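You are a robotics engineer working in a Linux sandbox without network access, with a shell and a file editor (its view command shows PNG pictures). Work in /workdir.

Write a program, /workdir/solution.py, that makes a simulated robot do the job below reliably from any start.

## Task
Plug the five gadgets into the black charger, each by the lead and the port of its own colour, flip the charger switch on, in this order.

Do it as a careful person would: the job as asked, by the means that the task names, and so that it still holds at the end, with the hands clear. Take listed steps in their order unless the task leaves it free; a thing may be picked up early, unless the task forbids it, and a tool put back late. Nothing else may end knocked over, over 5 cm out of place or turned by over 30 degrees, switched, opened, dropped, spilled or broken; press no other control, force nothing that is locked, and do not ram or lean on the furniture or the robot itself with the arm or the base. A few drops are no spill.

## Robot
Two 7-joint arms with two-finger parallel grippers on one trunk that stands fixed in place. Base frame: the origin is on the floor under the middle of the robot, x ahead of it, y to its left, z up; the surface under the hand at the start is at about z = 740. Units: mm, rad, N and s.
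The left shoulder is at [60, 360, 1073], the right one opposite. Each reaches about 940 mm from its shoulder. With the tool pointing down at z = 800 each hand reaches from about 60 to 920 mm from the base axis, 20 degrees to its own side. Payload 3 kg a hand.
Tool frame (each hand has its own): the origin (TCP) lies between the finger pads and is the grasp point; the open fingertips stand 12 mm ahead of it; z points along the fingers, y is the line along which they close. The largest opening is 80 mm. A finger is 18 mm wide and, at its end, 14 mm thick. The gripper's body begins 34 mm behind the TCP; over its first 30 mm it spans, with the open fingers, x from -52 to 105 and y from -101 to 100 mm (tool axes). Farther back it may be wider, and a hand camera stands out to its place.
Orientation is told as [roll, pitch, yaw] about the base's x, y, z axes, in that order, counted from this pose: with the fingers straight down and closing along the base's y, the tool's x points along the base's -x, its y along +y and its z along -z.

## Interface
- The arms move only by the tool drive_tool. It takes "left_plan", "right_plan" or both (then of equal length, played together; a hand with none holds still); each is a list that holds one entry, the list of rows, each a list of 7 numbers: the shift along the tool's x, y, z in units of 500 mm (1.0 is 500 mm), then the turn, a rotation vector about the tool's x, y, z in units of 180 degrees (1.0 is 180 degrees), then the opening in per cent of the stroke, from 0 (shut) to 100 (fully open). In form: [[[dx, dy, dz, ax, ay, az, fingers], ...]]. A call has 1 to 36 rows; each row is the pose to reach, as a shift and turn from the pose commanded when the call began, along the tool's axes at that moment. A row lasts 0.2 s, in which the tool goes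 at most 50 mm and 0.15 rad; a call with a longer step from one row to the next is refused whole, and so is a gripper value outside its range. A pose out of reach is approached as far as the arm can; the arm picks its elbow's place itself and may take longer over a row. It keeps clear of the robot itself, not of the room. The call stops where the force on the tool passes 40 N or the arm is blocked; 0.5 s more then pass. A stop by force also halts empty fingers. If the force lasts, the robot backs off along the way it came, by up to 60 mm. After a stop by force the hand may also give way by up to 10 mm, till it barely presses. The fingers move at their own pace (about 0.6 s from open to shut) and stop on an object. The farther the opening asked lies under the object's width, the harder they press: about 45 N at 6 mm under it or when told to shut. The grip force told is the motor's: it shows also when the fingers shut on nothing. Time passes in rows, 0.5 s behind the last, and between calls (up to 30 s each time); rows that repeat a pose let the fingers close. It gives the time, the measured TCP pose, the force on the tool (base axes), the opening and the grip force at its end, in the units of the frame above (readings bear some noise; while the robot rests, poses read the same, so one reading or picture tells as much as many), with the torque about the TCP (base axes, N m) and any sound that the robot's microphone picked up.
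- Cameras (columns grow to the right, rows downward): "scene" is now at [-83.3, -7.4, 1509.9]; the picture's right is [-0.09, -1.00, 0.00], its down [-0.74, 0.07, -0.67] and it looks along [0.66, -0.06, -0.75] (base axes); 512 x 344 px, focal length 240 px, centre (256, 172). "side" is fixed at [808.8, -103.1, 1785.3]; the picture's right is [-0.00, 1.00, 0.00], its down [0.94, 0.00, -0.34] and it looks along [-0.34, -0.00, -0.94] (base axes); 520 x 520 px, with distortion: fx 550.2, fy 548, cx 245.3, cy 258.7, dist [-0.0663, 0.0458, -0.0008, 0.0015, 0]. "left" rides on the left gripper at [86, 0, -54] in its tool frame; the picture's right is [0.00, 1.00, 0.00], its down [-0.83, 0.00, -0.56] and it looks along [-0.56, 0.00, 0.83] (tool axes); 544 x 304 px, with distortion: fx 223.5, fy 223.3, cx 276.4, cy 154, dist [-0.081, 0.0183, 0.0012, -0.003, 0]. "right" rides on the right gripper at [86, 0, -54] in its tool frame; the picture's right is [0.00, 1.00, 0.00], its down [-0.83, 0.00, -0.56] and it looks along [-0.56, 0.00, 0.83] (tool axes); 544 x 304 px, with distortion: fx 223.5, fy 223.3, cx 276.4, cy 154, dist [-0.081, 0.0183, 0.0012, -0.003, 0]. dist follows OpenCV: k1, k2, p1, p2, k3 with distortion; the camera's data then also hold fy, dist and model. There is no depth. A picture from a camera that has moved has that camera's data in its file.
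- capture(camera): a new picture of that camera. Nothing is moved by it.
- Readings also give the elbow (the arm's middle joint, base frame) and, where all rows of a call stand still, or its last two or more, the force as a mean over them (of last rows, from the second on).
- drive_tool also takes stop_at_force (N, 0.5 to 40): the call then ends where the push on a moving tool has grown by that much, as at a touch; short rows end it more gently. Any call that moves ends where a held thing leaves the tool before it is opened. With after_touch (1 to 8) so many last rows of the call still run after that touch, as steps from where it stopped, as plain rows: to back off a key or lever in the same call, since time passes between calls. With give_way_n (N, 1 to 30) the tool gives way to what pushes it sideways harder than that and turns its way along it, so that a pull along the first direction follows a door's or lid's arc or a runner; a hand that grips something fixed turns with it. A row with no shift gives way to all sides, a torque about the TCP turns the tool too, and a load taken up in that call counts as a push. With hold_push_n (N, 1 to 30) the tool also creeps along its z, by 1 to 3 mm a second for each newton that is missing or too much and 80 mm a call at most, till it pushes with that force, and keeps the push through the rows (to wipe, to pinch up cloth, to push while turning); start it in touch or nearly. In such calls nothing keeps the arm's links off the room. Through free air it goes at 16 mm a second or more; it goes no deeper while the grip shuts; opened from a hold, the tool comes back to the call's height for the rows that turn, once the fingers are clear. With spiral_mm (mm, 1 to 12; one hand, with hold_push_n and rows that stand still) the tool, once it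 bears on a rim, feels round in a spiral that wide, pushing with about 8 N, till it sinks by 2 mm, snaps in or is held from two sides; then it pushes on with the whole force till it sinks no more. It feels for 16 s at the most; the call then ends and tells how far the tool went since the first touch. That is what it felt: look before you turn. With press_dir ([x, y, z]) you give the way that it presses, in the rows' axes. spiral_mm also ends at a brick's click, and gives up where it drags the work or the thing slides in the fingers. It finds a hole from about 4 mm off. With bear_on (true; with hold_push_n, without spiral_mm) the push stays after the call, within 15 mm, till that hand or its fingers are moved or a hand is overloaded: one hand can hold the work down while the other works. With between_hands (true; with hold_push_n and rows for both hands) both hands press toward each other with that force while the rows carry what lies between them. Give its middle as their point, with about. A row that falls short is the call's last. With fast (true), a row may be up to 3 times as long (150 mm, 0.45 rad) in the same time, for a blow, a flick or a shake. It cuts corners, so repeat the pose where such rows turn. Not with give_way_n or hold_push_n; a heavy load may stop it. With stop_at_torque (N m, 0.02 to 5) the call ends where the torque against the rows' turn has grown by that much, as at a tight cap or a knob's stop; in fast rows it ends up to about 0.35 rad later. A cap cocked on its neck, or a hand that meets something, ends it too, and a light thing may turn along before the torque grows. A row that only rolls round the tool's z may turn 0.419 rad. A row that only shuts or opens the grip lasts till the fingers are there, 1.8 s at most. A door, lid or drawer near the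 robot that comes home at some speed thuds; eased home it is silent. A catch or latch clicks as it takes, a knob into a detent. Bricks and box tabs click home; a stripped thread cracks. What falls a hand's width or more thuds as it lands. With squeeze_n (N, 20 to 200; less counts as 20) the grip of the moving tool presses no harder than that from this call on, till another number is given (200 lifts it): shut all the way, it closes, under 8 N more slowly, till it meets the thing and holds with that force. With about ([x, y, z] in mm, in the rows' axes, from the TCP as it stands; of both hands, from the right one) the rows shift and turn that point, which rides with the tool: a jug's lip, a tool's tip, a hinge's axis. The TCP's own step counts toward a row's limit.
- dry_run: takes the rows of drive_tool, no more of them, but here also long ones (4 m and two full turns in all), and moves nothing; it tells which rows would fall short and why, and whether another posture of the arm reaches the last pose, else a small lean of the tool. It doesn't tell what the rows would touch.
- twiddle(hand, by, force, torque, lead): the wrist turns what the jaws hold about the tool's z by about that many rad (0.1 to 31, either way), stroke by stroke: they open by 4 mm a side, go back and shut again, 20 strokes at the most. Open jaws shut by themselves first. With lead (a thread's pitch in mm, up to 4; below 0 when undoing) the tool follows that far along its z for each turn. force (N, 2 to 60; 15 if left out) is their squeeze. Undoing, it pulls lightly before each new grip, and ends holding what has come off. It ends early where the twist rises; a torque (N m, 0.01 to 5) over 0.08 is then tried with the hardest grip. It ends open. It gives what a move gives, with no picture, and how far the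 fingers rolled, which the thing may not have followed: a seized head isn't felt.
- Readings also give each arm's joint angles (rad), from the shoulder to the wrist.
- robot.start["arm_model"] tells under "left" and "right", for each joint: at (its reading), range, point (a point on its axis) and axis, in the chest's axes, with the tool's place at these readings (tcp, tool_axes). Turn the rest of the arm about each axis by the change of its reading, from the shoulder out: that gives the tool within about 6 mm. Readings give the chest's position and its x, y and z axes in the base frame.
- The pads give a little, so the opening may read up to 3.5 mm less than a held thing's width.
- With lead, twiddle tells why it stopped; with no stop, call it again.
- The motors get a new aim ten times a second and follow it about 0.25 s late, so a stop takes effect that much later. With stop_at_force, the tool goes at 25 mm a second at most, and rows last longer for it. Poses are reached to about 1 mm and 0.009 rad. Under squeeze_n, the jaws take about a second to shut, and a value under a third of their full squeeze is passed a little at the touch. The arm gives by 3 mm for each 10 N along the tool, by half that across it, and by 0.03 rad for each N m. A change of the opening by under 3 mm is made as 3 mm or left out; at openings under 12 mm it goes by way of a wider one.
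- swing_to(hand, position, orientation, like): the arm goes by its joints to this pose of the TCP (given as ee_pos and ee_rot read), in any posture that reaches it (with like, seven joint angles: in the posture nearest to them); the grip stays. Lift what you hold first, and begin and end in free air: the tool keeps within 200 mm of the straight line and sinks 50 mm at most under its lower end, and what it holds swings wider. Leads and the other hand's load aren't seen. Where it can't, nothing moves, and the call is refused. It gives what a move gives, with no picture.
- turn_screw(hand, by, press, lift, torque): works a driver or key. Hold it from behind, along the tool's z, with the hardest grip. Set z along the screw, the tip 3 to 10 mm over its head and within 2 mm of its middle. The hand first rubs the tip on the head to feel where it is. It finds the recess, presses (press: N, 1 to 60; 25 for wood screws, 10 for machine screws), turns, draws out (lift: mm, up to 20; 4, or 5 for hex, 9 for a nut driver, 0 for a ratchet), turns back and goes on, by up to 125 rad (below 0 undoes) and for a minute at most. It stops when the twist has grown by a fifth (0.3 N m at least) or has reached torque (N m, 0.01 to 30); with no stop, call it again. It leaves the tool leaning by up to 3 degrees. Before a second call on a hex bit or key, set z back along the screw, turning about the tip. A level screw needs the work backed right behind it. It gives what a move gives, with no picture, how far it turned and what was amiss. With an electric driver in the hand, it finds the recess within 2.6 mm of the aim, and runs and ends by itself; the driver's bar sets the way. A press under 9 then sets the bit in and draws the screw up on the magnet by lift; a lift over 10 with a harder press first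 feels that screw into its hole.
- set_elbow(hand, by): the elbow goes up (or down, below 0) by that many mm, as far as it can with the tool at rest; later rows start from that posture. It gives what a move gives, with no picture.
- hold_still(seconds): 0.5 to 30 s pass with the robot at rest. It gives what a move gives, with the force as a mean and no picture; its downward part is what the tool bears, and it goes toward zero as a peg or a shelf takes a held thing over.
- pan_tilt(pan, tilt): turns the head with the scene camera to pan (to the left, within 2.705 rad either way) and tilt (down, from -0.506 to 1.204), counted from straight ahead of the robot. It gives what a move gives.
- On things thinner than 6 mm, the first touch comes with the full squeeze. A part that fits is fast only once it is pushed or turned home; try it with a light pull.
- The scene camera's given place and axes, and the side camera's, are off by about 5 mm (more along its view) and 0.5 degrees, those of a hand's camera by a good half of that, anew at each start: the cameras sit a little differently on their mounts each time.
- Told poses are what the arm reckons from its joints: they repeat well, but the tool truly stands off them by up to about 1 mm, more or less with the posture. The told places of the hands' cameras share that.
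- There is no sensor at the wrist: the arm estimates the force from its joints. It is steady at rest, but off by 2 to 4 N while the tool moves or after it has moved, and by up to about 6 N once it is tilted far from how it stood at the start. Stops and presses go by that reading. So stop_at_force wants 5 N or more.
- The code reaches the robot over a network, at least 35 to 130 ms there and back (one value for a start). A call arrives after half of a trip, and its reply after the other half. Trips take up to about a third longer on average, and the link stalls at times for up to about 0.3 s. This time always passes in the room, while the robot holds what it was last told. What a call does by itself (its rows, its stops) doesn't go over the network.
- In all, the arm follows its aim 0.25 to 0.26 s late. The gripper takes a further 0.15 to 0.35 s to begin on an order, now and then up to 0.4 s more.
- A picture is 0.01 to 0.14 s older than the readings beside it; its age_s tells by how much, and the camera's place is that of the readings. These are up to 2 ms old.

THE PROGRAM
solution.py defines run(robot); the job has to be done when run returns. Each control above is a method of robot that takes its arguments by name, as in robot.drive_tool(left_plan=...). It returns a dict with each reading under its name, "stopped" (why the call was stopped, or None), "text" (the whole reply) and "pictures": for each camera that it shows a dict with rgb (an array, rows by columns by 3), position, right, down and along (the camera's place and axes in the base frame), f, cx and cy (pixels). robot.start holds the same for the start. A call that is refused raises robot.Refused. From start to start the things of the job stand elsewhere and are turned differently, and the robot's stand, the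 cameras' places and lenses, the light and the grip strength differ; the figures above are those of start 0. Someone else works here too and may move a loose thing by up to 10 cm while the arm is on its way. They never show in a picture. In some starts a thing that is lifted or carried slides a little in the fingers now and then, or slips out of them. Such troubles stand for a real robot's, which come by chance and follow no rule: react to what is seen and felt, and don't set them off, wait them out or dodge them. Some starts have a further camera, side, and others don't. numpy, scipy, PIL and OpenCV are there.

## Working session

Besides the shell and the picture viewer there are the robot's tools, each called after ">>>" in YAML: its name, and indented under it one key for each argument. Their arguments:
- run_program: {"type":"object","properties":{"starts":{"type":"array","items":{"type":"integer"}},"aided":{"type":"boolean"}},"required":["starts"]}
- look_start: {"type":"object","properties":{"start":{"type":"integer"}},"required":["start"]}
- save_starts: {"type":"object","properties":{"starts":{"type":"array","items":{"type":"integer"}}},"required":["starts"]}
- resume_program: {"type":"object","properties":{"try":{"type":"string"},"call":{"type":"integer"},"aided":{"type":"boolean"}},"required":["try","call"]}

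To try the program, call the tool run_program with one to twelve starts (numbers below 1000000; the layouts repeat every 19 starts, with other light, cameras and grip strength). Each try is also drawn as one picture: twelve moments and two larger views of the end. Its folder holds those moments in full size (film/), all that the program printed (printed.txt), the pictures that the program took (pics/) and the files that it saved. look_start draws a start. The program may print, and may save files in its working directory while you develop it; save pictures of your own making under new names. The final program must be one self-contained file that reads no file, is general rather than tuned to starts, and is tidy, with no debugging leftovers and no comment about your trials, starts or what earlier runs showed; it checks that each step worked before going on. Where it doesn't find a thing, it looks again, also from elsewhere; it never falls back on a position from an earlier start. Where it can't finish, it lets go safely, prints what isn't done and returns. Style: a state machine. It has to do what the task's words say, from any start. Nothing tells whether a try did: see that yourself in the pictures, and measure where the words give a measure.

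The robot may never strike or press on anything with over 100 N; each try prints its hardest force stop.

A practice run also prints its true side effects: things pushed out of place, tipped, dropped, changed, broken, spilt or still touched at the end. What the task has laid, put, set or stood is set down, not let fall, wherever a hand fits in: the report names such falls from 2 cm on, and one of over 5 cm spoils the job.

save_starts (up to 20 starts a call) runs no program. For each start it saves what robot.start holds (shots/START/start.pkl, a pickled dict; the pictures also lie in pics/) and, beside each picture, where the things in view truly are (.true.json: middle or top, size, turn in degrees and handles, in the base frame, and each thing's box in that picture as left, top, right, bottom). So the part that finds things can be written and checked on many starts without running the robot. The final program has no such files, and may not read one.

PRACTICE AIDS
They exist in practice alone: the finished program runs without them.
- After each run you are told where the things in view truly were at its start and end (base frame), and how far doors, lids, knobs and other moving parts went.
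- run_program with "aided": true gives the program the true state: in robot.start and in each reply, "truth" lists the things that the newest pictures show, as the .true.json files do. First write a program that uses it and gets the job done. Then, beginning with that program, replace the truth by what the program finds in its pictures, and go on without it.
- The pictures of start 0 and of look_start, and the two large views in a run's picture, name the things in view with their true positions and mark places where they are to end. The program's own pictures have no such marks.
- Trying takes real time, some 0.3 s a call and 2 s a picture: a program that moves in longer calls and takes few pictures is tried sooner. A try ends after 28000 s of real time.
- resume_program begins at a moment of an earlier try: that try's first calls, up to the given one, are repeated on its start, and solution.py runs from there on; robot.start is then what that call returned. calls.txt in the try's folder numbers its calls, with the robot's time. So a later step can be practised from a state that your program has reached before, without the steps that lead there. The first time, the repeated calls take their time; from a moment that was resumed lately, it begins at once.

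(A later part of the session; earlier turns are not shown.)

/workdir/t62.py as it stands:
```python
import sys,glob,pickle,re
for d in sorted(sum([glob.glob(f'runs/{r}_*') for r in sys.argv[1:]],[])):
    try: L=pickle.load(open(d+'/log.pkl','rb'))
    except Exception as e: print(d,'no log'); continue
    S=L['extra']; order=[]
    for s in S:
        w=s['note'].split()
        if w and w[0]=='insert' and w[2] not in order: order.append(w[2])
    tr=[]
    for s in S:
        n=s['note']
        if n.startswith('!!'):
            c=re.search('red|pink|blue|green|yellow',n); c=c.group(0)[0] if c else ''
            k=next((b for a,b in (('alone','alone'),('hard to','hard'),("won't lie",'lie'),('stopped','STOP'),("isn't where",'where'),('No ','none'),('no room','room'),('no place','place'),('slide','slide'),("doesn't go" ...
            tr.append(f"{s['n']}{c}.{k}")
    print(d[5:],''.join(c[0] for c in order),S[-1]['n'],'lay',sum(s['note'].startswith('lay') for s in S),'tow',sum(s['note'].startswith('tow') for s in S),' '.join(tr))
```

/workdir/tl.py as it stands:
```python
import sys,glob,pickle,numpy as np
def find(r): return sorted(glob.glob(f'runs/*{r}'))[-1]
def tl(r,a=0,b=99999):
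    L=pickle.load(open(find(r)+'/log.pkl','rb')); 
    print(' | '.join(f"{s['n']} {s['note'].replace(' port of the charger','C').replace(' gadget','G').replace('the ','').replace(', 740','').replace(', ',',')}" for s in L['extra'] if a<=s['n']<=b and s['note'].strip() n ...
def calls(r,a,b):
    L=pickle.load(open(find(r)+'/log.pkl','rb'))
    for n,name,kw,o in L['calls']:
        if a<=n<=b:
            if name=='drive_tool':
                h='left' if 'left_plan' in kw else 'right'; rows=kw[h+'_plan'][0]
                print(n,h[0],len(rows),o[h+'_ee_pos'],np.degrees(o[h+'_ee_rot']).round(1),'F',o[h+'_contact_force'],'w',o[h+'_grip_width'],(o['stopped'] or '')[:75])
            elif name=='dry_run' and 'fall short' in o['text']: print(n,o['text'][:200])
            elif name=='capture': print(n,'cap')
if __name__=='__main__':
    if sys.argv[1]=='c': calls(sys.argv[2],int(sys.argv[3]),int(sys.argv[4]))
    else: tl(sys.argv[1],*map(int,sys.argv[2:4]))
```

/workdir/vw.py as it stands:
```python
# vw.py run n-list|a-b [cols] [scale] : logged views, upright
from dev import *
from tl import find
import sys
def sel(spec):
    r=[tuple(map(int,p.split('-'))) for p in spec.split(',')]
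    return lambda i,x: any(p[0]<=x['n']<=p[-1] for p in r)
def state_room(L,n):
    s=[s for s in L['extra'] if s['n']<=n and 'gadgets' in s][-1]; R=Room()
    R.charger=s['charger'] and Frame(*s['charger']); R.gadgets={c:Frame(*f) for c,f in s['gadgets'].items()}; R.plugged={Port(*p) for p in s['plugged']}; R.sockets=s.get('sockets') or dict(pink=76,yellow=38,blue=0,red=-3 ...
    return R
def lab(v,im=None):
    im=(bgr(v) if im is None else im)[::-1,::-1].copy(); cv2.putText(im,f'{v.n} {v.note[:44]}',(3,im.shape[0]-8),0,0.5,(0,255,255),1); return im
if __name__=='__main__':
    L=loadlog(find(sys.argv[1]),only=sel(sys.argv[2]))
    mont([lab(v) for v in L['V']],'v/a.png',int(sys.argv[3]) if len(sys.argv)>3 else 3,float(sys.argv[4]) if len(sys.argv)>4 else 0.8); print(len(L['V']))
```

>>> run_program:
  starts: [1061,1062,1063,1064,1065,1066,1067,1068,1070,1071,1075,1079]

```text
start 1061: the program ran to its end; ended at 1928 s after 1137 calls; force stops 0; side effects: none; picture: runs/029_start1061/film.png
truly, at the start (base frame, mm): green lead middle [321.0, 261.0, 738.0]; green plug middle [365.0, 130.0, 746.0], turned -126.0 degrees; green plug middle [402.0, 149.0, 746.0], turned -162.0 degrees; red lead middle [512.0, 302.0, 742.0]; red plug middle [488.0, 161.0, 746.0], turned -97.0 degrees; red plug middle [524.0, 139.0, 746.0], turned 136.0 degrees; yellow lead middle [602.0, 179.0, 742.0]; yellow plug middle [570.0, 65.0, 746.0], turned -91.0 degrees; yellow plug middle [606.0, 44.0, 746.0], turned 115.0 degrees; blue lead middle [460.0, -118.0, 742.0]; blue plug middle [455.0, 23.0, 746.0], turned 65.0 degrees; blue plug middle [496.0, 28.0, 746.0], turned -129.0 degrees; pink lead middle [500.0, -256.0, 742.0]; pink plug middle [520.0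, -135.0, 746.0], turned 45.0 degrees; pink plug middle [560.0, -148.0, 746.0], turned 39.0 degrees; charger switch middle [707.0, -70.0, 797.0], turned to -9.0 degrees (shut -9.0, open 9.0)
truly, at the end (base frame, mm): green lead middle [531.0, -193.0, 748.0]; green plug middle [660.0, -295.0, 768.0], turned 173.0 degrees; green plug middle [649.0, -76.0, 768.0], turned -91.0 degrees; red lead middle [520.0, -215.0, 749.0]; red plug middle [656.0, -395.0, 768.0], turned 4.0 degrees; red plug middle [650.0, -38.0, 768.0], turned -176.0 degrees; yellow lead middle [563.0, -96.0, 757.0]; yellow plug middle [665.0, -171.0, 769.0], turned 0.0 degrees; yellow plug middle [649.0, 38.0, 767.0], turned -130.0 degrees; blue lead middle [523.0, 148.0, 749.0]; blue plug middle [648.0, 287.0, 768.0], turned -142.0 degrees; blue plug middle [650.0, 0.0, 768.0], turned -164.0 degrees; pink lead middle [536.0, 134.0, 752.0]; pink plug middle [660.0, 179.0, 768.0], turned -138.0 degrees; pink plug middle [650.0, 76.0, 768.0], turned -141.0 degrees; charger switch middle [707.0, -70.0, 797.0], turned to 9.0 degrees (shut -9.0, open 9.0)
truly, parts that move: charger switch turns from -9 (shut) to 9 (open) degrees: -9 at the start, -9 to 9 on the way, 9 at the end
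94 The yellow gadget didn't slide.
154 The yellow gadget didn't slide.
722 The fingers have no room at the yellow plug.
836 The fingers didn't get the yellow plug alone.
847 The left hand was stopped on its way.
888 A yellow plug is hard to get at.
910 A yellow plug is hard to get at.
1137 All is plugged in and on.

start 1062: the program ran to its end; ended at 1317 s after 770 calls; force stops 0; side effects: none; picture: runs/029_start1062/film.png
truly, at the start (base frame, mm): green lead middle [394.0, 252.0, 742.0]; green plug middle [390.0, 113.0, 746.0], turned -83.0 degrees; green plug middle [431.0, 118.0, 746.0], turned -110.0 degrees; red lead middle [497.0, 282.0, 742.0]; red plug middle [474.0, 121.0, 746.0], turned -136.0 degrees; red plug middle [516.0, 120.0, 746.0], turned -77.0 degrees; yellow lead middle [605.0, 226.0, 742.0]; yellow plug middle [570.0, 106.0, 746.0], turned -103.0 degrees; yellow plug middle [609.0, 90.0, 746.0], turned 116.0 degrees; blue lead middle [376.0, -227.0, 742.0]; blue plug middle [437.0, -92.0, 746.0], turned 27.0 degrees; blue plug middle [473.0, -114.0, 746.0], turned 52.0 degrees; pink lead middle [527.0, -214.0, 742.0]; pink plug middle [513.0, -92.0, 746.0], turned 62.0 degrees; pink plug middle [555.0, -94.0, 746.0], turned 56.0 degrees; charger switch middle [707.0, -20.0, 797.0], turned to -9.0 degrees (shut -9.0, open 9.0)
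truly, at the end (base frame, mm): green lead middle [531.0, -142.0, 750.0]; green plug middle [660.0, -258.0, 768.0], turned -31.0 degrees; green plug middle [650.0, -26.0, 768.0], turned -161.0 degrees; red lead middle [525.0, -178.0, 751.0]; red plug middle [656.0, -367.0, 768.0], turned -59.0 degrees; red plug middle [650.0, 12.0, 768.0], turned -116.0 degrees; yellow lead middle [538.0, -30.0, 752.0]; yellow plug middle [666.0, -120.0, 768.0], turned -157.0 degrees; yellow plug middle [650.0, 88.0, 768.0], turned -177.0 degrees; blue lead middle [522.0, 192.0, 749.0]; blue plug middle [648.0, 333.0, 768.0], turned -146.0 degrees; blue plug middle [650.0, 50.0, 768.0], turned -149.0 degrees; pink lead middle [536.0, 182.0, 752.0]; pink plug middle [660.0, 230.0, 768.0], turned -175.0 degrees; pink plug middle [650.0, 126.0, 768.0], turned 139.0 degrees; charger switch middle [707.0, -20.0, 797.0], turned to 9.0 degrees (shut -9.0, open 9.0)
truly, parts that move: charger switch turns from -9 (shut) to 9 (open) degrees: -9 at the start, -9 to 9 on the way, 9 at the end
770 All is plugged in and on.

start 1063: the program ran to its end; ended at 1475 s after 854 calls; force stops 2, the hardest at 40 N; side effects: none; picture: runs/029_start1063/film.png
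truly, at the start (base frame, mm): green lead middle [372.0, 295.0, 742.0]; green plug middle [361.0, 157.0, 746.0], turned -85.0 degrees; green plug middle [403.0, 160.0, 746.0], turned -113.0 degrees; red lead middle [458.0, 230.0, 742.0]; red plug middle [435.0, 66.0, 746.0], turned 130.0 degrees; red plug middle [474.0, 80.0, 746.0], turned -99.0 degrees; yellow lead middle [572.0, 139.0, 742.0]; yellow plug middle [545.0, 9.0, 746.0], turned -113.0 degrees; yellow plug middle [587.0, 7.0, 746.0], turned -120.0 degrees; blue lead middle [468.0, -194.0, 743.0]; blue plug middle [387.0, -72.0, 746.0], turned 20.0 degrees; blue plug middle [423.0, -51.0, 746.0], turned 19.0 degrees; pink lead middle [481.0, -251.0, 743.0]; pink plug middle [488.0, -127.0, 746.0], turned 75.0 degrees; pink plug middle [529.0, -139.0, 746.0], turned 78.0 degrees; charger switch middle [707.0, -70.0, 797.0], turned to -9.0 degrees (shut -9.0, open 9.0)
truly, at the end (base frame, mm): green lead middle [528.0, -184.0, 750.0]; green plug middle [660.0, -274.0, 768.0], turned 106.0 degrees; green plug middle [650.0, -76.0, 768.0], turned 168.0 degrees; red lead middle [531.0, -231.0, 751.0]; red plug middle [656.0, -435.0, 768.0], turned -85.0 degrees; red plug middle [650.0, -38.0, 768.0], turned 139.0 degrees; yellow lead middle [537.0, -73.0, 752.0]; yellow plug middle [666.0, -175.0, 768.0], turned -132.0 degrees; yellow plug middle [650.0, 38.0, 768.0], turned -144.0 degrees; blue lead middle [525.0, 150.0, 749.0]; blue plug middle [648.0, 300.0, 768.0], turned -146.0 degrees; blue plug middle [650.0, 0.0, 768.0], turned -151.0 degrees; pink lead middle [537.0, 138.0, 752.0]; pink plug middle [660.0, 194.0, 768.0], turned -139.0 degrees; pink plug middle [650.0, 76.0, 768.0], turned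 -122.0 degrees; charger switch middle [707.0, -70.0, 797.0], turned to 9.0 degrees (shut -9.0, open 9.0)
truly, parts that move: charger switch turns from -9 (shut) to 9 (open) degrees: -9 at the start, -9 to 9 on the way, 9 at the end
686 The left hand was stopped on its way.
854 All is plugged in and on.

start 1064: the program ran to its end; ended at 1569 s after 970 calls; force stops 0; side effects: none; picture: runs/029_start1064/film.png
truly, at the start (base frame, mm): green lead middle [464.0, 207.0, 742.0]; green plug middle [389.0, 91.0, 746.0], turned -114.0 degrees; green plug middle [427.0, 74.0, 746.0], turned -141.0 degrees; red lead middle [559.0, 144.0, 743.0]; red plug middle [475.0, 4.0, 746.0], turned 163.0 degrees; red plug middle [510.0, -11.0, 746.0], turned -156.0 degrees; yellow lead middle [592.0, 23.0, 744.0]; yellow plug middle [591.0, -109.0, 746.0], turned -167.0 degrees; yellow plug middle [632.0, -106.0, 746.0], turned 178.0 degrees; blue lead middle [436.0, -293.0, 742.0]; blue plug middle [430.0, -145.0, 746.0], turned 44.0 degrees; blue plug middle [472.0, -150.0, 746.0], turned 70.0 degrees; pink lead middle [519.0, -335.0, 742.0]; pink plug middle [512.0, -212.0, 746.0], turned 58.0 degrees; pink plug middle [554.0, -216.0, 746.0], turned 52.0 degrees; charger switch middle [707.0, -120.0, 797.0], turned to -9.0 degrees (shut -9.0, open 9.0)
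truly, at the end (base frame, mm): green lead middle [526.0, -225.0, 755.0]; green plug middle [660.0, -326.0, 768.0], turned 13.0 degrees; green plug middle [650.0, -126.0, 768.0], turned -82.0 degrees; red lead middle [560.0, -272.0, 756.0]; red plug middle [656.0, -462.0, 768.0], turned -90.0 degrees; red plug middle [650.0, -88.0, 768.0], turned -103.0 degrees; yellow lead middle [555.0, -125.0, 755.0]; yellow plug middle [650.0, -12.0, 768.0], turned -95.0 degrees; yellow plug middle [666.0, -225.0, 768.0], turned 90.0 degrees; blue lead middle [527.0, 103.0, 749.0]; blue plug middle [648.0, 259.0, 768.0], turned -157.0 degrees; blue plug middle [650.0, -50.0, 768.0], turned -129.0 degrees; pink lead middle [536.0, 86.0, 752.0]; pink plug middle [660.0, 137.0, 768.0], turned -175.0 degrees; pink plug middle [650.0, 26.0, 768.0], turned 150.0 degrees; charger switch middle [708.0, -120.0, 797.0], turned to 9.0 degrees (shut -9.0, open 9.0)
truly, parts that move: charger switch turns from -9 (shut) to 9 (open) degrees: -9 at the start, -9 to 9 on the way, 9 at the end
607 A yellow plug is hard to get at.
970 All is plugged in and on.

start 1065: the program ran to its end; ended at 1782 s after 1231 calls; force stops 0; side effects: charge red lead a on the floor; charge red lead b on the floor; picture: runs/029_start1065/film.png
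truly, at the start (base frame, mm): green lead middle [412.0, 244.0, 742.0]; green plug middle [353.0, 119.0, 746.0], turned -107.0 degrees; green plug middle [393.0, 107.0, 746.0], turned -134.0 degrees; red lead middle [506.0, 322.0, 742.0]; red plug middle [465.0, 177.0, 746.0], turned -112.0 degrees; red plug middle [501.0, 156.0, 746.0], turned -164.0 degrees; yellow lead middle [549.0, 181.0, 742.0]; yellow plug middle [544.0, 46.0, 746.0], turned 83.0 degrees; yellow plug middle [581.0, 64.0, 746.0], turned -100.0 degrees; blue lead middle [494.0, -105.0, 746.0]; blue plug middle [440.0, 30.0, 746.0], turned -64.0 degrees; blue plug middle [481.0, 40.0, 746.0], turned 115.0 degrees; pink lead middle [455.0, -154.0, 742.0]; pink plug middle [485.0, -34.0, 746.0], turned -100.0 degrees; pink plug middle [523.0, -51.0, 746.0], turned 159.0 degrees; charger switch middle [707.0, -20.0, 797.0], turned to -9.0 degrees (shut -9.0, open 9.0)
truly, at the end (base frame, mm): green lead middle [526.0, -122.0, 750.0]; green plug middle [660.0, -219.0, 768.0], turned -120.0 degrees; green plug middle [650.0, -26.0, 768.0], turned -128.0 degrees; red lead middle [557.0, 682.0, 4.0]; red plug middle [519.0, 893.0, 6.0], turned 63.0 degrees; red plug middle [726.0, 707.0, 6.0], turned 136.0 degrees; yellow lead middle [539.0, -12.0, 754.0]; yellow plug middle [666.0, -131.0, 768.0], turned -158.0 degrees; yellow plug middle [650.0, 88.0, 768.0], turned 109.0 degrees; blue lead middle [522.0, 197.0, 751.0]; blue plug middle [647.0, 347.0, 768.0], turned -167.0 degrees; blue plug middle [650.0, 50.0, 768.0], turned -143.0 degrees; pink lead middle [536.0, 183.0, 752.0]; pink plug middle [660.0, 230.0, 768.0], turned -134.0 degrees; pink plug middle [650.0, 126.0, 768.0], turned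 158.0 degrees; charger switch middle [707.0, -20.0, 797.0], turned to -9.0 degrees (shut -9.0, open 9.0)
truly, parts that move: charger switch turns from -9 (shut) to 9 (open) degrees: -9 at the start, -9 to -9 on the way, -9 at the end
748 No red plug shows.
764 No red plug shows.
780 No red plug shows.
796 No red plug shows.
812 No red plug shows.
828 No red plug shows.
844 No red plug shows.
860 No red plug shows.
876 No red plug shows.
892 No red plug shows.
908 No red plug shows.
924 No red plug shows.
940 No red plug shows.
956 No red plug shows.
972 No red plug shows.
988 No red plug shows.
1004 No red plug shows.
1020 No red plug shows.
1036 No red plug shows.
1052 No red plug shows.
1068 No red plug shows.
1084 No red plug shows.
1100 No red plug shows.
1116 No red plug shows.
1132 No red plug shows.
1148 No red plug shows.
1164 No red plug shows.
1180 No red plug shows.
1196 No red plug shows.
1212 No red plug shows.
1228 No red plug shows.
1231 Not done: the red port of the charger has no plug in it; the red gadget has no plug in it; the charger isn't switched on.

start 1066: the program ran to its end; ended at 1440 s after 848 calls; force stops 0; side effects: none; picture: runs/029_start1066/film.png
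truly, at the start (base frame, mm): green lead middle [545.0, 196.0, 742.0]; green plug middle [448.0, 97.0, 746.0], turned -125.0 degrees; green plug middle [482.0, 73.0, 746.0], turned -152.0 degrees; red lead middle [630.0, 50.0, 743.0]; red plug middle [554.0, -87.0, 746.0], turned -97.0 degrees; red plug middle [593.0, -101.0, 746.0], turned -109.0 degrees; yellow lead middle [627.0, 140.0, 742.0]; yellow plug middle [597.0, 13.0, 746.0], turned -143.0 degrees; yellow plug middle [638.0, 6.0, 746.0], turned 147.0 degrees; blue lead middle [465.0, -385.0, 742.0]; blue plug middle [453.0, -237.0, 746.0], turned 46.0 degrees; blue plug middle [495.0, -240.0, 746.0], turned 73.0 degrees; pink lead middle [550.0, -296.0, 742.0]; pink plug middle [523.0, -176.0, 746.0], turned 68.0 degrees; pink plug middle [565.0, -174.0, 746.0], turned 62.0 degrees; charger switch middle [757.0, -170.0, 797.0], turned to -9.0 degrees (shut -9.0, open 9.0)
truly, at the end (base frame, mm): green lead middle [578.0, -283.0, 754.0]; green plug middle [710.0, -389.0, 769.0], turned -10.0 degrees; green plug middle [700.0, -176.0, 768.0], turned -178.0 degrees; red lead middle [572.0, -324.0, 750.0]; red plug middle [706.0, -516.0, 768.0], turned -171.0 degrees; red plug middle [700.0, -138.0, 768.0], turned -153.0 degrees; yellow lead middle [590.0, -188.0, 751.0]; yellow plug middle [716.0, -291.0, 768.0], turned -123.0 degrees; yellow plug middle [700.0, -62.0, 768.0], turned 162.0 degrees; blue lead middle [574.0, 50.0, 749.0]; blue plug middle [698.0, 198.0, 768.0], turned -152.0 degrees; blue plug middle [700.0, -100.0, 768.0], turned 176.0 degrees; pink lead middle [586.0, 34.0, 752.0]; pink plug middle [710.0, 78.0, 768.0], turned -157.0 degrees; pink plug middle [700.0, -24.0, 768.0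], turned -180.0 degrees; charger switch middle [757.0, -170.0, 797.0], turned to 9.0 degrees (shut -9.0, open 9.0)
truly, parts that move: charger switch turns from -9 (shut) to 9 (open) degrees: -9 at the start, -9 to 9 on the way, 9 at the end
848 All is plugged in and on.

start 1067: the program ran to its end; ended at 1430 s after 832 calls; force stops 1, the hardest at 40 N; side effects: none; picture: runs/029_start1067/film.png
truly, at the start (base frame, mm): green lead middle [420.0, 155.0, 742.0]; green plug middle [375.0, 24.0, 746.0], turned -100.0 degrees; green plug middle [417.0, 16.0, 746.0], turned -127.0 degrees; red lead middle [512.0, 284.0, 742.0]; red plug middle [450.0, 133.0, 746.0], turned -150.0 degrees; red plug middle [491.0, 122.0, 746.0], turned -91.0 degrees; yellow lead middle [585.0, 206.0, 742.0]; yellow plug middle [579.0, 76.0, 746.0], turned -120.0 degrees; yellow plug middle [621.0, 75.0, 746.0], turned 164.0 degrees; blue lead middle [405.0, -236.0, 742.0]; blue plug middle [438.0, -92.0, 746.0], turned 29.0 degrees; blue plug middle [477.0, -107.0, 746.0], turned 55.0 degrees; pink lead middle [557.0, -171.0, 742.0]; pink plug middle [562.0, -48.0, 746.0], turned 53.0 degrees; pink plug middle [603.0, -57.0, 746.0], turned 47.0 degrees; charger switch middle [707.0, -70.0, 797.0], turned to -9.0 degrees (shut -9.0, open 9.0)
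truly, at the end (base frame, mm): green lead middle [528.0, -181.0, 750.0]; green plug middle [660.0, -285.0, 768.0], turned -130.0 degrees; green plug middle [650.0, -76.0, 768.0], turned -160.0 degrees; red lead middle [521.0, -222.0, 751.0]; red plug middle [656.0, -402.0, 768.0], turned 78.0 degrees; red plug middle [650.0, -38.0, 768.0], turned -123.0 degrees; yellow lead middle [538.0, -82.0, 752.0]; yellow plug middle [666.0, -182.0, 768.0], turned -125.0 degrees; yellow plug middle [650.0, 38.0, 768.0], turned -140.0 degrees; blue lead middle [522.0, 141.0, 749.0]; blue plug middle [648.0, 282.0, 768.0], turned -155.0 degrees; blue plug middle [650.0, 0.0, 768.0], turned 133.0 degrees; pink lead middle [536.0, 131.0, 752.0]; pink plug middle [660.0, 176.0, 768.0], turned -166.0 degrees; pink plug middle [650.0, 76.0, 768.0], turned -172.0 degrees; charger switch middle [707.0, -70.0, 797.0], turned to 9.0 degrees (shut -9.0, open 9.0)
truly, parts that move: charger switch turns from -9 (shut) to 9 (open) degrees: -9 at the start, -9 to 9 on the way, 9 at the end
832 All is plugged in and on.

start 1068: the program ran to its end; ended at 1926 s after 1943 calls; force stops 1, the hardest at 40 N; side effects: none; picture: runs/029_start1068/film.png
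truly, at the start (base frame, mm): green lead middle [292.0, 130.0, 742.0]; green plug middle [317.0, -6.0, 746.0], turned -164.0 degrees; green plug middle [356.0, 7.0, 746.0], turned -158.0 degrees; red lead middle [486.0, 325.0, 742.0]; red plug middle [485.0, 162.0, 746.0], turned 114.0 degrees; red plug middle [527.0, 167.0, 746.0], turned -69.0 degrees; yellow lead middle [455.0, 173.0, 743.0]; yellow plug middle [483.0, 44.0, 746.0], turned -60.0 degrees; yellow plug middle [521.0, 60.0, 746.0], turned 48.0 degrees; blue lead middle [438.0, -251.0, 742.0]; blue plug middle [385.0, -112.0, 746.0], turned 63.0 degrees; blue plug middle [426.0, -103.0, 746.0], turned 89.0 degrees; pink lead middle [520.0, -165.0, 742.0]; pink plug middle [540.0, -43.0, 746.0], turned 46.0 degrees; pink plug middle [580.0, -57.0, 746.0], turned 40.0 degrees; charger switch middle [657.0, -70.0, 797.0], turned to -9.0 degrees (shut -9.0, open 9.0)
truly, at the end (base frame, mm): green lead middle [481.0, -161.0, 750.0]; green plug middle [610.0, -272.0, 768.0], turned -115.0 degrees; green plug middle [600.0, -76.0, 768.0], turned -138.0 degrees; red lead middle [469.0, -212.0, 751.0]; red plug middle [606.0, -388.0, 768.0], turned -34.0 degrees; red plug middle [600.0, -38.0, 768.0], turned -137.0 degrees; yellow lead middle [486.0, -69.0, 752.0]; yellow plug middle [616.0, -172.0, 768.0], turned -175.0 degrees; yellow plug middle [600.0, 38.0, 768.0], turned -167.0 degrees; blue lead middle [473.0, 144.0, 749.0]; blue plug middle [598.0, 287.0, 768.0], turned -144.0 degrees; blue plug middle [600.0, 0.0, 768.0], turned -143.0 degrees; pink lead middle [486.0, 132.0, 752.0]; pink plug middle [610.0, 183.0, 768.0], turned -140.0 degrees; pink plug middle [600.0, 76.0, 768.0], turned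 -180.0 degrees; charger switch middle [657.0, -70.0, 797.0], turned to 9.0 degrees (shut -9.0, open 9.0)
truly, parts that move: charger switch turns from -9 (shut) to 9 (open) degrees: -9 at the start, -9 to 9 on the way, 9 at the end
353 The left hand has no free path.
861 The right hand has no free path.
1527 The plug doesn't go into the green gadget.
1537 The right hand was stopped on its way.
1582 it found no way there; nothing moved
1943 All is plugged in and on.

start 1070: the program ran to its end; ended at 1445 s after 860 calls; force stops 0; side effects: none; picture: runs/029_start1070/film.png
truly, at the start (base frame, mm): green lead middle [429.0, 340.0, 740.0]; green plug middle [472.0, 209.0, 746.0], turned -133.0 degrees; green plug middle [509.0, 228.0, 746.0], turned -153.0 degrees; red lead middle [614.0, 234.0, 743.0]; red plug middle [522.0, 99.0, 746.0], turned 142.0 degrees; red plug middle [560.0, 82.0, 746.0], turned -176.0 degrees; yellow lead middle [671.0, 229.0, 743.0]; yellow plug middle [637.0, 102.0, 746.0], turned -27.0 degrees; yellow plug middle [677.0, 96.0, 746.0], turned 33.0 degrees; blue lead middle [573.0, -141.0, 743.0]; blue plug middle [517.0, -3.0, 746.0], turned -163.0 degrees; blue plug middle [558.0, 6.0, 746.0], turned -168.0 degrees; pink lead middle [634.0, -149.0, 743.0]; pink plug middle [633.0, -28.0, 746.0], turned 14.0 degrees; pink plug middle [674.0, -31.0, 746.0], turned -28.0 degrees; charger switch middle [807.0, -20.0, 797.0], turned to -9.0 degrees (shut -9.0, open 9.0)
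truly, at the end (base frame, mm): green lead middle [632.0, -127.0, 753.0]; green plug middle [760.0, -255.0, 768.0], turned 103.0 degrees; green plug middle [750.0, -26.0, 768.0], turned 68.0 degrees; red lead middle [623.0, -180.0, 749.0]; red plug middle [756.0, -355.0, 768.0], turned 179.0 degrees; red plug middle [750.0, 12.0, 768.0], turned -143.0 degrees; yellow lead middle [637.0, -22.0, 750.0]; yellow plug middle [766.0, -125.0, 768.0], turned -128.0 degrees; yellow plug middle [750.0, 88.0, 768.0], turned -164.0 degrees; blue lead middle [629.0, 201.0, 752.0]; blue plug middle [748.0, 340.0, 768.0], turned 105.0 degrees; blue plug middle [750.0, 50.0, 768.0], turned -123.0 degrees; pink lead middle [637.0, 179.0, 753.0]; pink plug middle [760.0, 229.0, 768.0], turned 167.0 degrees; pink plug middle [750.0, 126.0, 768.0], turned -124.0 degrees; charger switch middle [807.0, -20.0, 797.0], turned to 9.0 degrees (shut -9.0, open 9.0)
truly, parts that move: charger switch turns from -9 (shut) to 9 (open) degrees: -9 at the start, -9 to 9 on the way, 9 at the end
860 All is plugged in and on.

start 1071: the program ran to its end; ended at 1358 s after 814 calls; force stops 0; side effects: none; picture: runs/029_start1071/film.png
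truly, at the start (base frame, mm): green lead middle [472.0, 127.0, 742.0]; green plug middle [455.0, -10.0, 746.0], turned -88.0 degrees; green plug middle [497.0, -9.0, 746.0], turned -115.0 degrees; red lead middle [545.0, 119.0, 743.0]; red plug middle [548.0, -45.0, 746.0], turned -138.0 degrees; red plug middle [589.0, -38.0, 746.0], turned -88.0 degrees; yellow lead middle [603.0, 78.0, 743.0]; yellow plug middle [670.0, -37.0, 746.0], turned -144.0 degrees; yellow plug middle [702.0, -11.0, 746.0], turned -145.0 degrees; blue lead middle [556.0, -283.0, 744.0]; blue plug middle [488.0, -151.0, 746.0], turned 22.0 degrees; blue plug middle [528.0, -138.0, 746.0], turned 38.0 degrees; pink lead middle [597.0, -301.0, 743.0]; pink plug middle [596.0, -173.0, 746.0], turned 178.0 degrees; pink plug middle [638.0, -191.0, 746.0], turned -176.0 degrees; charger switch middle [807.0, -120.0, 797.0], turned to -9.0 degrees (shut -9.0, open 9.0)
truly, at the end (base frame, mm): green lead middle [626.0, -220.0, 753.0]; green plug middle [760.0, -319.0, 768.0], turned -25.0 degrees; green plug middle [750.0, -126.0, 768.0], turned -94.0 degrees; red lead middle [615.0, -252.0, 749.0]; red plug middle [756.0, -415.0, 768.0], turned -129.0 degrees; red plug middle [750.0, -88.0, 768.0], turned -165.0 degrees; yellow lead middle [638.0, -125.0, 752.0]; yellow plug middle [766.0, -230.0, 768.0], turned 129.0 degrees; yellow plug middle [750.0, -12.0, 768.0], turned -144.0 degrees; blue lead middle [622.0, 91.0, 750.0]; blue plug middle [748.0, 229.0, 768.0], turned 169.0 degrees; blue plug middle [750.0, -50.0, 768.0], turned -130.0 degrees; pink lead middle [636.0, 78.0, 752.0]; pink plug middle [760.0, 121.0, 768.0], turned -160.0 degrees; pink plug middle [750.0, 26.0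, 768.0], turned -163.0 degrees; charger switch middle [807.0, -120.0, 797.0], turned to 9.0 degrees (shut -9.0, open 9.0)
truly, parts that move: charger switch turns from -9 (shut) to 9 (open) degrees: -9 at the start, -9 to 9 on the way, 9 at the end
814 All is plugged in and on.

start 1075: the program ran to its end; ended at 1375 s after 814 calls; force stops 0; side effects: none; picture: runs/029_start1075/film.png
truly, at the start (base frame, mm): green lead middle [486.0, 77.0, 746.0]; green plug middle [426.0, -44.0, 746.0], turned -104.0 degrees; green plug middle [466.0, -55.0, 746.0], turned -104.0 degrees; red lead middle [442.0, 181.0, 742.0]; red plug middle [488.0, 25.0, 746.0], turned -78.0 degrees; red plug middle [527.0, 42.0, 746.0], turned 41.0 degrees; yellow lead middle [645.0, 112.0, 742.0]; yellow plug middle [643.0, -6.0, 746.0], turned -85.0 degrees; yellow plug middle [683.0, -17.0, 746.0], turned 167.0 degrees; blue lead middle [592.0, -169.0, 742.0]; blue plug middle [553.0, -25.0, 746.0], turned -91.0 degrees; blue plug middle [595.0, -22.0, 746.0], turned 143.0 degrees; pink lead middle [612.0, -272.0, 743.0]; pink plug middle [592.0, -152.0, 746.0], turned 80.0 degrees; pink plug middle [632.0, -148.0, 746.0], turned -3.0 degrees; charger switch middle [757.0, -120.0, 797.0], turned to -9.0 degrees (shut -9.0, open 9.0)
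truly, at the end (base frame, mm): green lead middle [579.0, -229.0, 754.0]; green plug middle [710.0, -342.0, 768.0], turned 159.0 degrees; green plug middle [700.0, -126.0, 768.0], turned -156.0 degrees; red lead middle [576.0, -280.0, 749.0]; red plug middle [706.0, -470.0, 767.0], turned -161.0 degrees; red plug middle [700.0, -88.0, 768.0], turned 129.0 degrees; yellow lead middle [592.0, -142.0, 754.0]; yellow plug middle [716.0, -233.0, 768.0], turned -147.0 degrees; yellow plug middle [700.0, -12.0, 768.0], turned 141.0 degrees; blue lead middle [570.0, 88.0, 749.0]; blue plug middle [698.0, 227.0, 768.0], turned -131.0 degrees; blue plug middle [700.0, -50.0, 768.0], turned 156.0 degrees; pink lead middle [587.0, 90.0, 752.0]; pink plug middle [709.0, 122.0, 767.0], turned 180.0 degrees; pink plug middle [700.0, 26.0, 768.0], turned 169.0 degrees; charger switch middle [758.0, -120.0, 797.0], turned to 9.0 degrees (shut -9.0, open 9.0)
truly, parts that move: charger switch turns from -9 (shut) to 9 (open) degrees: -9 at the start, -9 to 9 on the way, 9 at the end
814 All is plugged in and on.

start 1079: the program ran to its end; ended at 1671 s after 1351 calls; force stops 1, the hardest at 40 N; side effects: none; picture: runs/029_start1079/film.png
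truly, at the start (base frame, mm): green lead middle [333.0, 186.0, 742.0]; green plug middle [334.0, 48.0, 746.0], turned -81.0 degrees; green plug middle [375.0, 54.0, 746.0], turned -108.0 degrees; red lead middle [424.0, 302.0, 742.0]; red plug middle [436.0, 139.0, 746.0], turned -124.0 degrees; red plug middle [477.0, 148.0, 746.0], turned -83.0 degrees; yellow lead middle [509.0, 140.0, 742.0]; yellow plug middle [445.0, 21.0, 746.0], turned -152.0 degrees; yellow plug middle [486.0, 12.0, 746.0], turned -128.0 degrees; blue lead middle [435.0, -344.0, 742.0]; blue plug middle [397.0, -201.0, 746.0], turned 57.0 degrees; blue plug middle [438.0, -196.0, 746.0], turned 83.0 degrees; pink lead middle [471.0, -234.0, 742.0]; pink plug middle [466.0, -109.0, 746.0], turned -59.0 degrees; pink plug middle [502.0, -131.0, 746.0], turned 99.0 degrees; charger switch middle [657.0, -70.0, 797.0], turned to -9.0 degrees (shut -9.0, open 9.0)
truly, at the end (base frame, mm): green lead middle [494.0, -177.0, 756.0]; green plug middle [609.0, -271.0, 768.0], turned -34.0 degrees; green plug middle [600.0, -76.0, 768.0], turned 28.0 degrees; red lead middle [474.0, -222.0, 750.0]; red plug middle [606.0, -414.0, 768.0], turned 174.0 degrees; red plug middle [599.0, -38.0, 768.0], turned 86.0 degrees; yellow lead middle [489.0, -70.0, 752.0]; yellow plug middle [616.0, -179.0, 768.0], turned 113.0 degrees; yellow plug middle [600.0, 38.0, 768.0], turned -154.0 degrees; blue lead middle [470.0, 138.0, 750.0]; blue plug middle [598.0, 275.0, 768.0], turned -142.0 degrees; blue plug middle [600.0, 0.0, 768.0], turned -120.0 degrees; pink lead middle [491.0, 105.0, 751.0]; pink plug middle [610.0, 181.0, 768.0], turned -150.0 degrees; pink plug middle [600.0, 76.0, 768.0], turned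 132.0 degrees; charger switch middle [657.0, -70.0, 797.0], turned to 9.0 degrees (shut -9.0, open 9.0)
truly, parts that move: charger switch turns from -9 (shut) to 9 (open) degrees: -9 at the start, -9 to 9 on the way, 9 at the end
456 The right hand has no free path.
1075 The fingers have no room at the green plug.
1100 The fingers have no room at the green plug.
1351 All is plugged in and on.
```

```bash
cd /workdir && python t62.py 029 | cut -c1-260; python tl.py 029_start1065 0 760 | cut -c1-150 | tail -62
```

```text
029_start1061 pbgyr 1137 lay 6 tow 4 94y.slide 154y.slide 722y.room 836y.alone 847.STOP 888y.hard 910y.hard 1137.All is plugged in and 
029_start1062 pbgyr 770 lay 1 tow 0 770.All is plugged in and 
029_start1063 pbgyr 854 lay 1 tow 0 686.STOP 854.All is plugged in and 
029_start1064 pbyrg 970 lay 10 tow 1 607y.hard 970.All is plugged in and 
029_start1065 pbgy 1231 lay 2 tow 35 748r.none 764r.none 780r.none 796r.none 812r.none 828r.none 844r.none 860r.none 876r.none 892r.none 908r.none 924r.none 940r.none 956r.none 972r.none 988r.none 1004r.none 1020r.none 1036r.none 1052r.none 1068r.none 1084r.no
029_start1066 pbyrg 848 lay 3 tow 0 848.All is plugged in and 
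029_start1067 pbgyr 832 lay 2 tow 0 832.All is plugged in and 
029_start1068 pbgyr 1943 lay 5 tow 0 353.The left hand has no f 861.The right hand has no  1527g.go 1537.STOP 1582.it found no way there; 1943.All is plugged in and 
029_start1070 pbyrg 860 lay 4 tow 0 860.All is plugged in and 
029_start1071 pbryg 814 lay 2 tow 0 814.All is plugged in and 
029_start1075 pbrgy 814 lay 3 tow 0 814.All is plugged in and 
029_start1079 pbygr 1351 lay 1 tow 2 456.The right hand has no  1075g.room 1100g.room 1351.All is plugged in and 
0 survey  | 30 push red right | 43 push green right | 59 push blue left | 76 push pink left | 93 carry yellow right | 112 push yellow right | 126 iden
```

```bash
cd /workdir && python tl.py 029_start1065 120 760 | cut -c1-2500; cat top.py
```

```text
126 identify  | 129 sort  | 138 shelve red 2 | 156 sort  | 162 shelve yellow 2 | 179 sort  | 185 shelve green 2 | 202 sort  | 208 shelve red 0 | 208 tow redC None | 208 sort  | 214 shelve red 0 | 214 tow redC None | 214 sort  | 220 shelve red 0 | 220 tow redC None | 220 sort  | 226 shelve red 0 | 226 tow redC None | 226 sort  | 232 shelve red 0 | 232 tow redC None | 232 sort  | 238 sort  | 247 shelve blue 2 | 264 sort  | 270 shelve pink 2 | 270 pick pinkG [482,-32,67] right | 281 lay pinkG [485,-33,66] [15,0,0,-10,4,0] | 287 sort  | 293 shelve pink 2 | 310 sort  | 324 pick pinkG [525,110,25] left | 335 insert pinkG [24,0,0,-5,1,0] | 372 pick pinkC [570,50,-40] left | 384 insert pinkC [24,0,0,-5,1,0] | 417 pick blueG [515,-36,51] left | 430 insert blueG [24,0,0,-5,1,0] | 463 pick blueC [566,-75,-81] left | 474 lay blueC [568,-75,-78] [15,0,0,4,1,0] | 480 pick blueC [583,51,0] left | 491 insert blueC [24,0,0,-5,1,0] | 518 fetch green 2 | 543 pick greenC [512,2,-74] left | 554 insert greenC [24,0,0,-5,1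,0] | 584 pick greenG [436,-25,-65] left | 596 insert greenG [28,0,0,-8,1,0] | 630 fetch yellow 2 | 656 pick yellowC [478,30,-62] left | 668 insert yellowC [24,0,0,-5,1,0] | 695 pick yellowG [421,13,-61] left | 710 insert yellowG [28,0,0,-8,1,0] | 748 !! No red plug shows. | 748 tow redC None wall 3722
# top.py run ranges [cols]: rectified top views of the overview looks, with what was done next
from vw import *
def ortho(views,C,s=2.4,u=(-380,60),v=(-520,660),z=4):
    pts=C.to_base(grid(np.arange(u[1],u[0],-s),np.arange(v[1],v[0],-s),[z])[:,:,0]); im=np.zeros(pts.shape); best=np.full(pts.shape[:2],1e9)
    for w in views:
        d=np.linalg.norm((pts-w.origin)[...,:2],axis=2)+1e4*(w.sample(w.clear,pts)<0.9); m=d<best; best[m]=d[m]; im[m]=w.sample(w.rgb,pts)[m]
    im=im*170/np.median(im)
    return im.clip(0,255).astype(np.uint8)[...,::-1].copy()
def short(n):
    w=n.split(); return w[0][:2]+'.'+w[1] if w[0] in('shelve','fetch') else w[0][:3]+'.'+w[2][0]+('C' if 'charger' in n else 'G')+(w[-1][0].upper() if w[0]=='pick' else '') if w[0] in('pick','lay','insert','tow') else '!' if w[0]=='!!' else w[0][:4]
if __name__=='__main__':
    f=sel(sys.argv[2]); L=loadlog(find(sys.argv[1]),only=lambda i,x:f(i,x) and x['note'].startswith(('choose','sort'))); ims=[]
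    S=L['extra']; st=[s['n'] for s in S if s['note'].startswith(('choose','sort'))]; G={}
    for v in L['V']: G.setdefault(max(n for n in st if n<v.n),[]).append(v)
    for n,vs in G.items():
        im=ortho(vs,state_room(L,n).charger); nx=min([k for k in st if k>n]+[1e9])
        cv2.putText(im,str(n)+' '+' '.join(short(s['note']) for s in S if n<s['n']<=nx and not s['note'].startswith(('choose','sort'))),(3,im.shape[0]-6),0,0.45,(0,0,255),1); ims.append(im)
    mont(ims,'v/a.png',int(sys.argv[3]) if len(sys.argv)>3 else 4,1.0); print(len(ims))
```

```bash
cd /workdir && timeout 300 python top.py 029_start1065 129-215 3
```

```text
5
```

View /workdir/v/a.png

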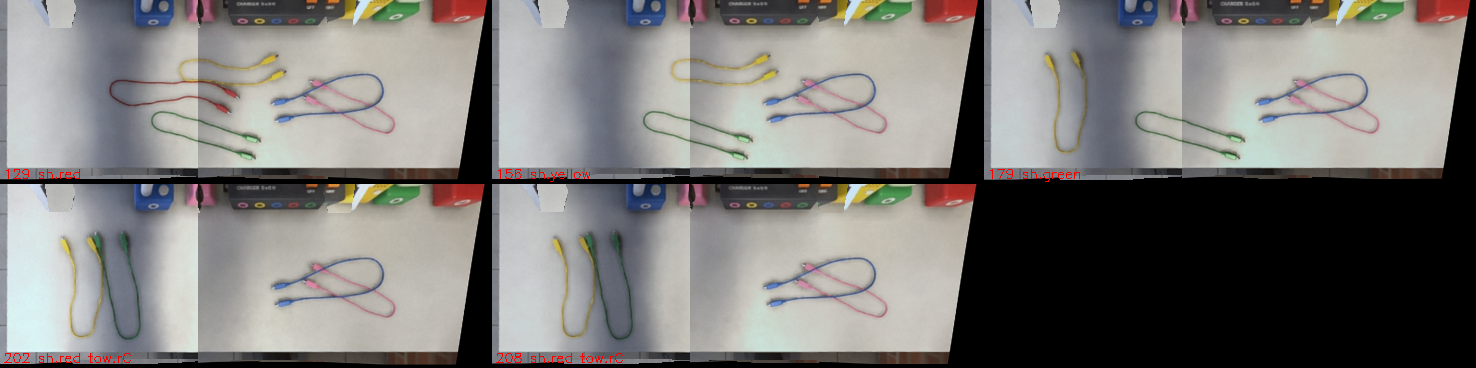

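```bash
cd /workdir && python tl.py c 029_start1065 138 160 | cut -c1-220; timeout 200 python vw.py 029_start1065 138-162 3 0.9; grep -n "def snag" -A32 src/d_view.py; grep -n "LANES\|HALF_LEAD\|FIRST_LEADS" src/a_head.py src/c_shapes.py
```

```text
138 cap
140 l 13 [558.8, 434.3, 819.9] [  0.    5.1 -15. ] F [-1.0, -1.2, -0.9] w 24.3 
141 cap
144 l 6 [508.1, 447.2, 803.0] [ 0.  -0.1 -0.1] F [-2.5, 0.4, -0.7] w 24.3 
145 l 3 [508.6, 446.6, 766.6] [ 0.  -0.2 -0.1] F [0.3, -1.2, -0.9] w 24.3 
146 l 14 [508.3, 446.7, 752.4] [-0.1 -0.1 -0.1] F [-3.5, -1.5, 7.3] w 24.3 
147 l 1 [508.3, 446.7, 752.4] [-0.1 -0.1 -0.1] F [-0.8, -1.0, -0.8] w 24.3 
148 l 6 [508.3, 446.8, 752.4] [-0.1 -0.1 -0.1] F [-0.9, -1.0, -0.9] w 2.1 
149 l 22 [485.1, 209.0, 1111.0] [ 0.1 -0.2 -0.1] F [-1.2, 1.2, -2.4] w 2.1 
150 l 22 [682.8, 591.1, 1121.8] [-0.2 -0.1 85.8] F [-1.5, -1.0, -1.6] w 2.1 
151 l 6 [702.3, 628.9, 1121.9] [ 0.   0.1 94. ] F [-0.4, -1.1, -0.5] w 2.1 
152 l 22 [496.7, 614.4, 887.3] [ 0.   0.1 93.9] F [-0.2, 1.2, -1.9] w 2.1 
153 l 12 [367.4, 605.0, 767.1] [-0.1  0.2 93.9] F [0.6, 0.0, -0.6] w 2.1 
154 l 6 [367.1, 605.2, 766.9] [ 0.   0.2 93.9] F [0.3, -0.1, -0.5] w 79.8 
155 l 3 [367.1, 605.4, 811.7] [ 0.   0.2 93.9] F [0.3, 0.5, 0.8] w 79.8 
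156 cap
158 l 19 [557.9, 390.2, 1029.5] [-0.1 26.9 -0.1] F [-0.9, 0.2, -1.7] w 79.8 
159 cap
5
152:    def snag(self, colour):
153-        """The way out from under a cord that hangs over a finger, or None if none does."""
154-        solids = [self.from_tool(corners) for corners in finger_solids(self.opening)]
155-        cord, inner = self.paint[PLUG_PAINT[colour]] > 0.6, np.ones((7, 7))
156-        counts = [np.sum(cord & (cv2.erode(self.cover(finger).astype(np.uint8), inner) > 0))
157-                  for finger in (solids[:2], solids[2:])]
158-        return self.tool[1][:, 1] * np.sign(counts[1] - counts[0]) if max(counts) > 200 else None
159-
160-    def foreign(self, name):
161-        """Mask of the pixels on or next to a lead or gadget of another paint."""
162-        others = np.max([self.paint[other] for other in set(PLUG_PAINT.values()) - {name}], axis=0)
163-        solid = cv2.morphologyEx((others > 0.6).astype(np.uint8), cv2.MORPH_OPEN, np.ones((2, 2)))
164-        return (cv2.dilate(solid, np.ones((3, 3))) > 0) & (self.paint[name] < 0.7)
165-
166-
167-def strongest_rise(profiles, steps):
168-    """Place and steepness of the strongest rise in each row of profiles."""
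169-    slope = np.gradient(cv2.GaussianBlur(profiles, (9, 1), 1.2), axis=1)
170-    rows, peak = np.arange(len(slope)), slope[:, 1:-1].argmax(axis=1) + 1
171-    before, top, after = (slope[rows, peak + k] for k in (-1, 0, 1))
172-    shift = np.clip(0.5 * (after - before) / np.maximum(2 * top - before - after, 1e-6), -1, 1)
173-    return steps[peak] + shift * (steps[1] - steps[0]), top
174-
175-
176-def profiles(image, pixels, normals, steps):
177-    """Values of a picture along lines through the pixels."""
178-    at = (pixels[:, None] + normals[:, None] * steps[:, None]).astype(np.float32)
179-    return cv2.remap(image.astype(np.float32, copy=False), at, None, cv2.INTER_LINEAR)
180-
181-
182-def pad_edges(view):
183-    """Points on the edges of the dark finger pads, and the edges' normals in the picture."""
184-    half, (front, rear, depth, wide) = view.opening / 2, PAD
src/c_shapes.py:63:HALF_LEAD = {"pink": 211, "blue": 260, "yellow": 234, "red": 294, "green": 245}
src/c_shapes.py:68:LANES = {-1: ((-295, 555, 4), (-300, 452, 8), (-305, 345, 13)),
src/c_shapes.py:72:FIRST_LEADS = ("pink", "blue")
```

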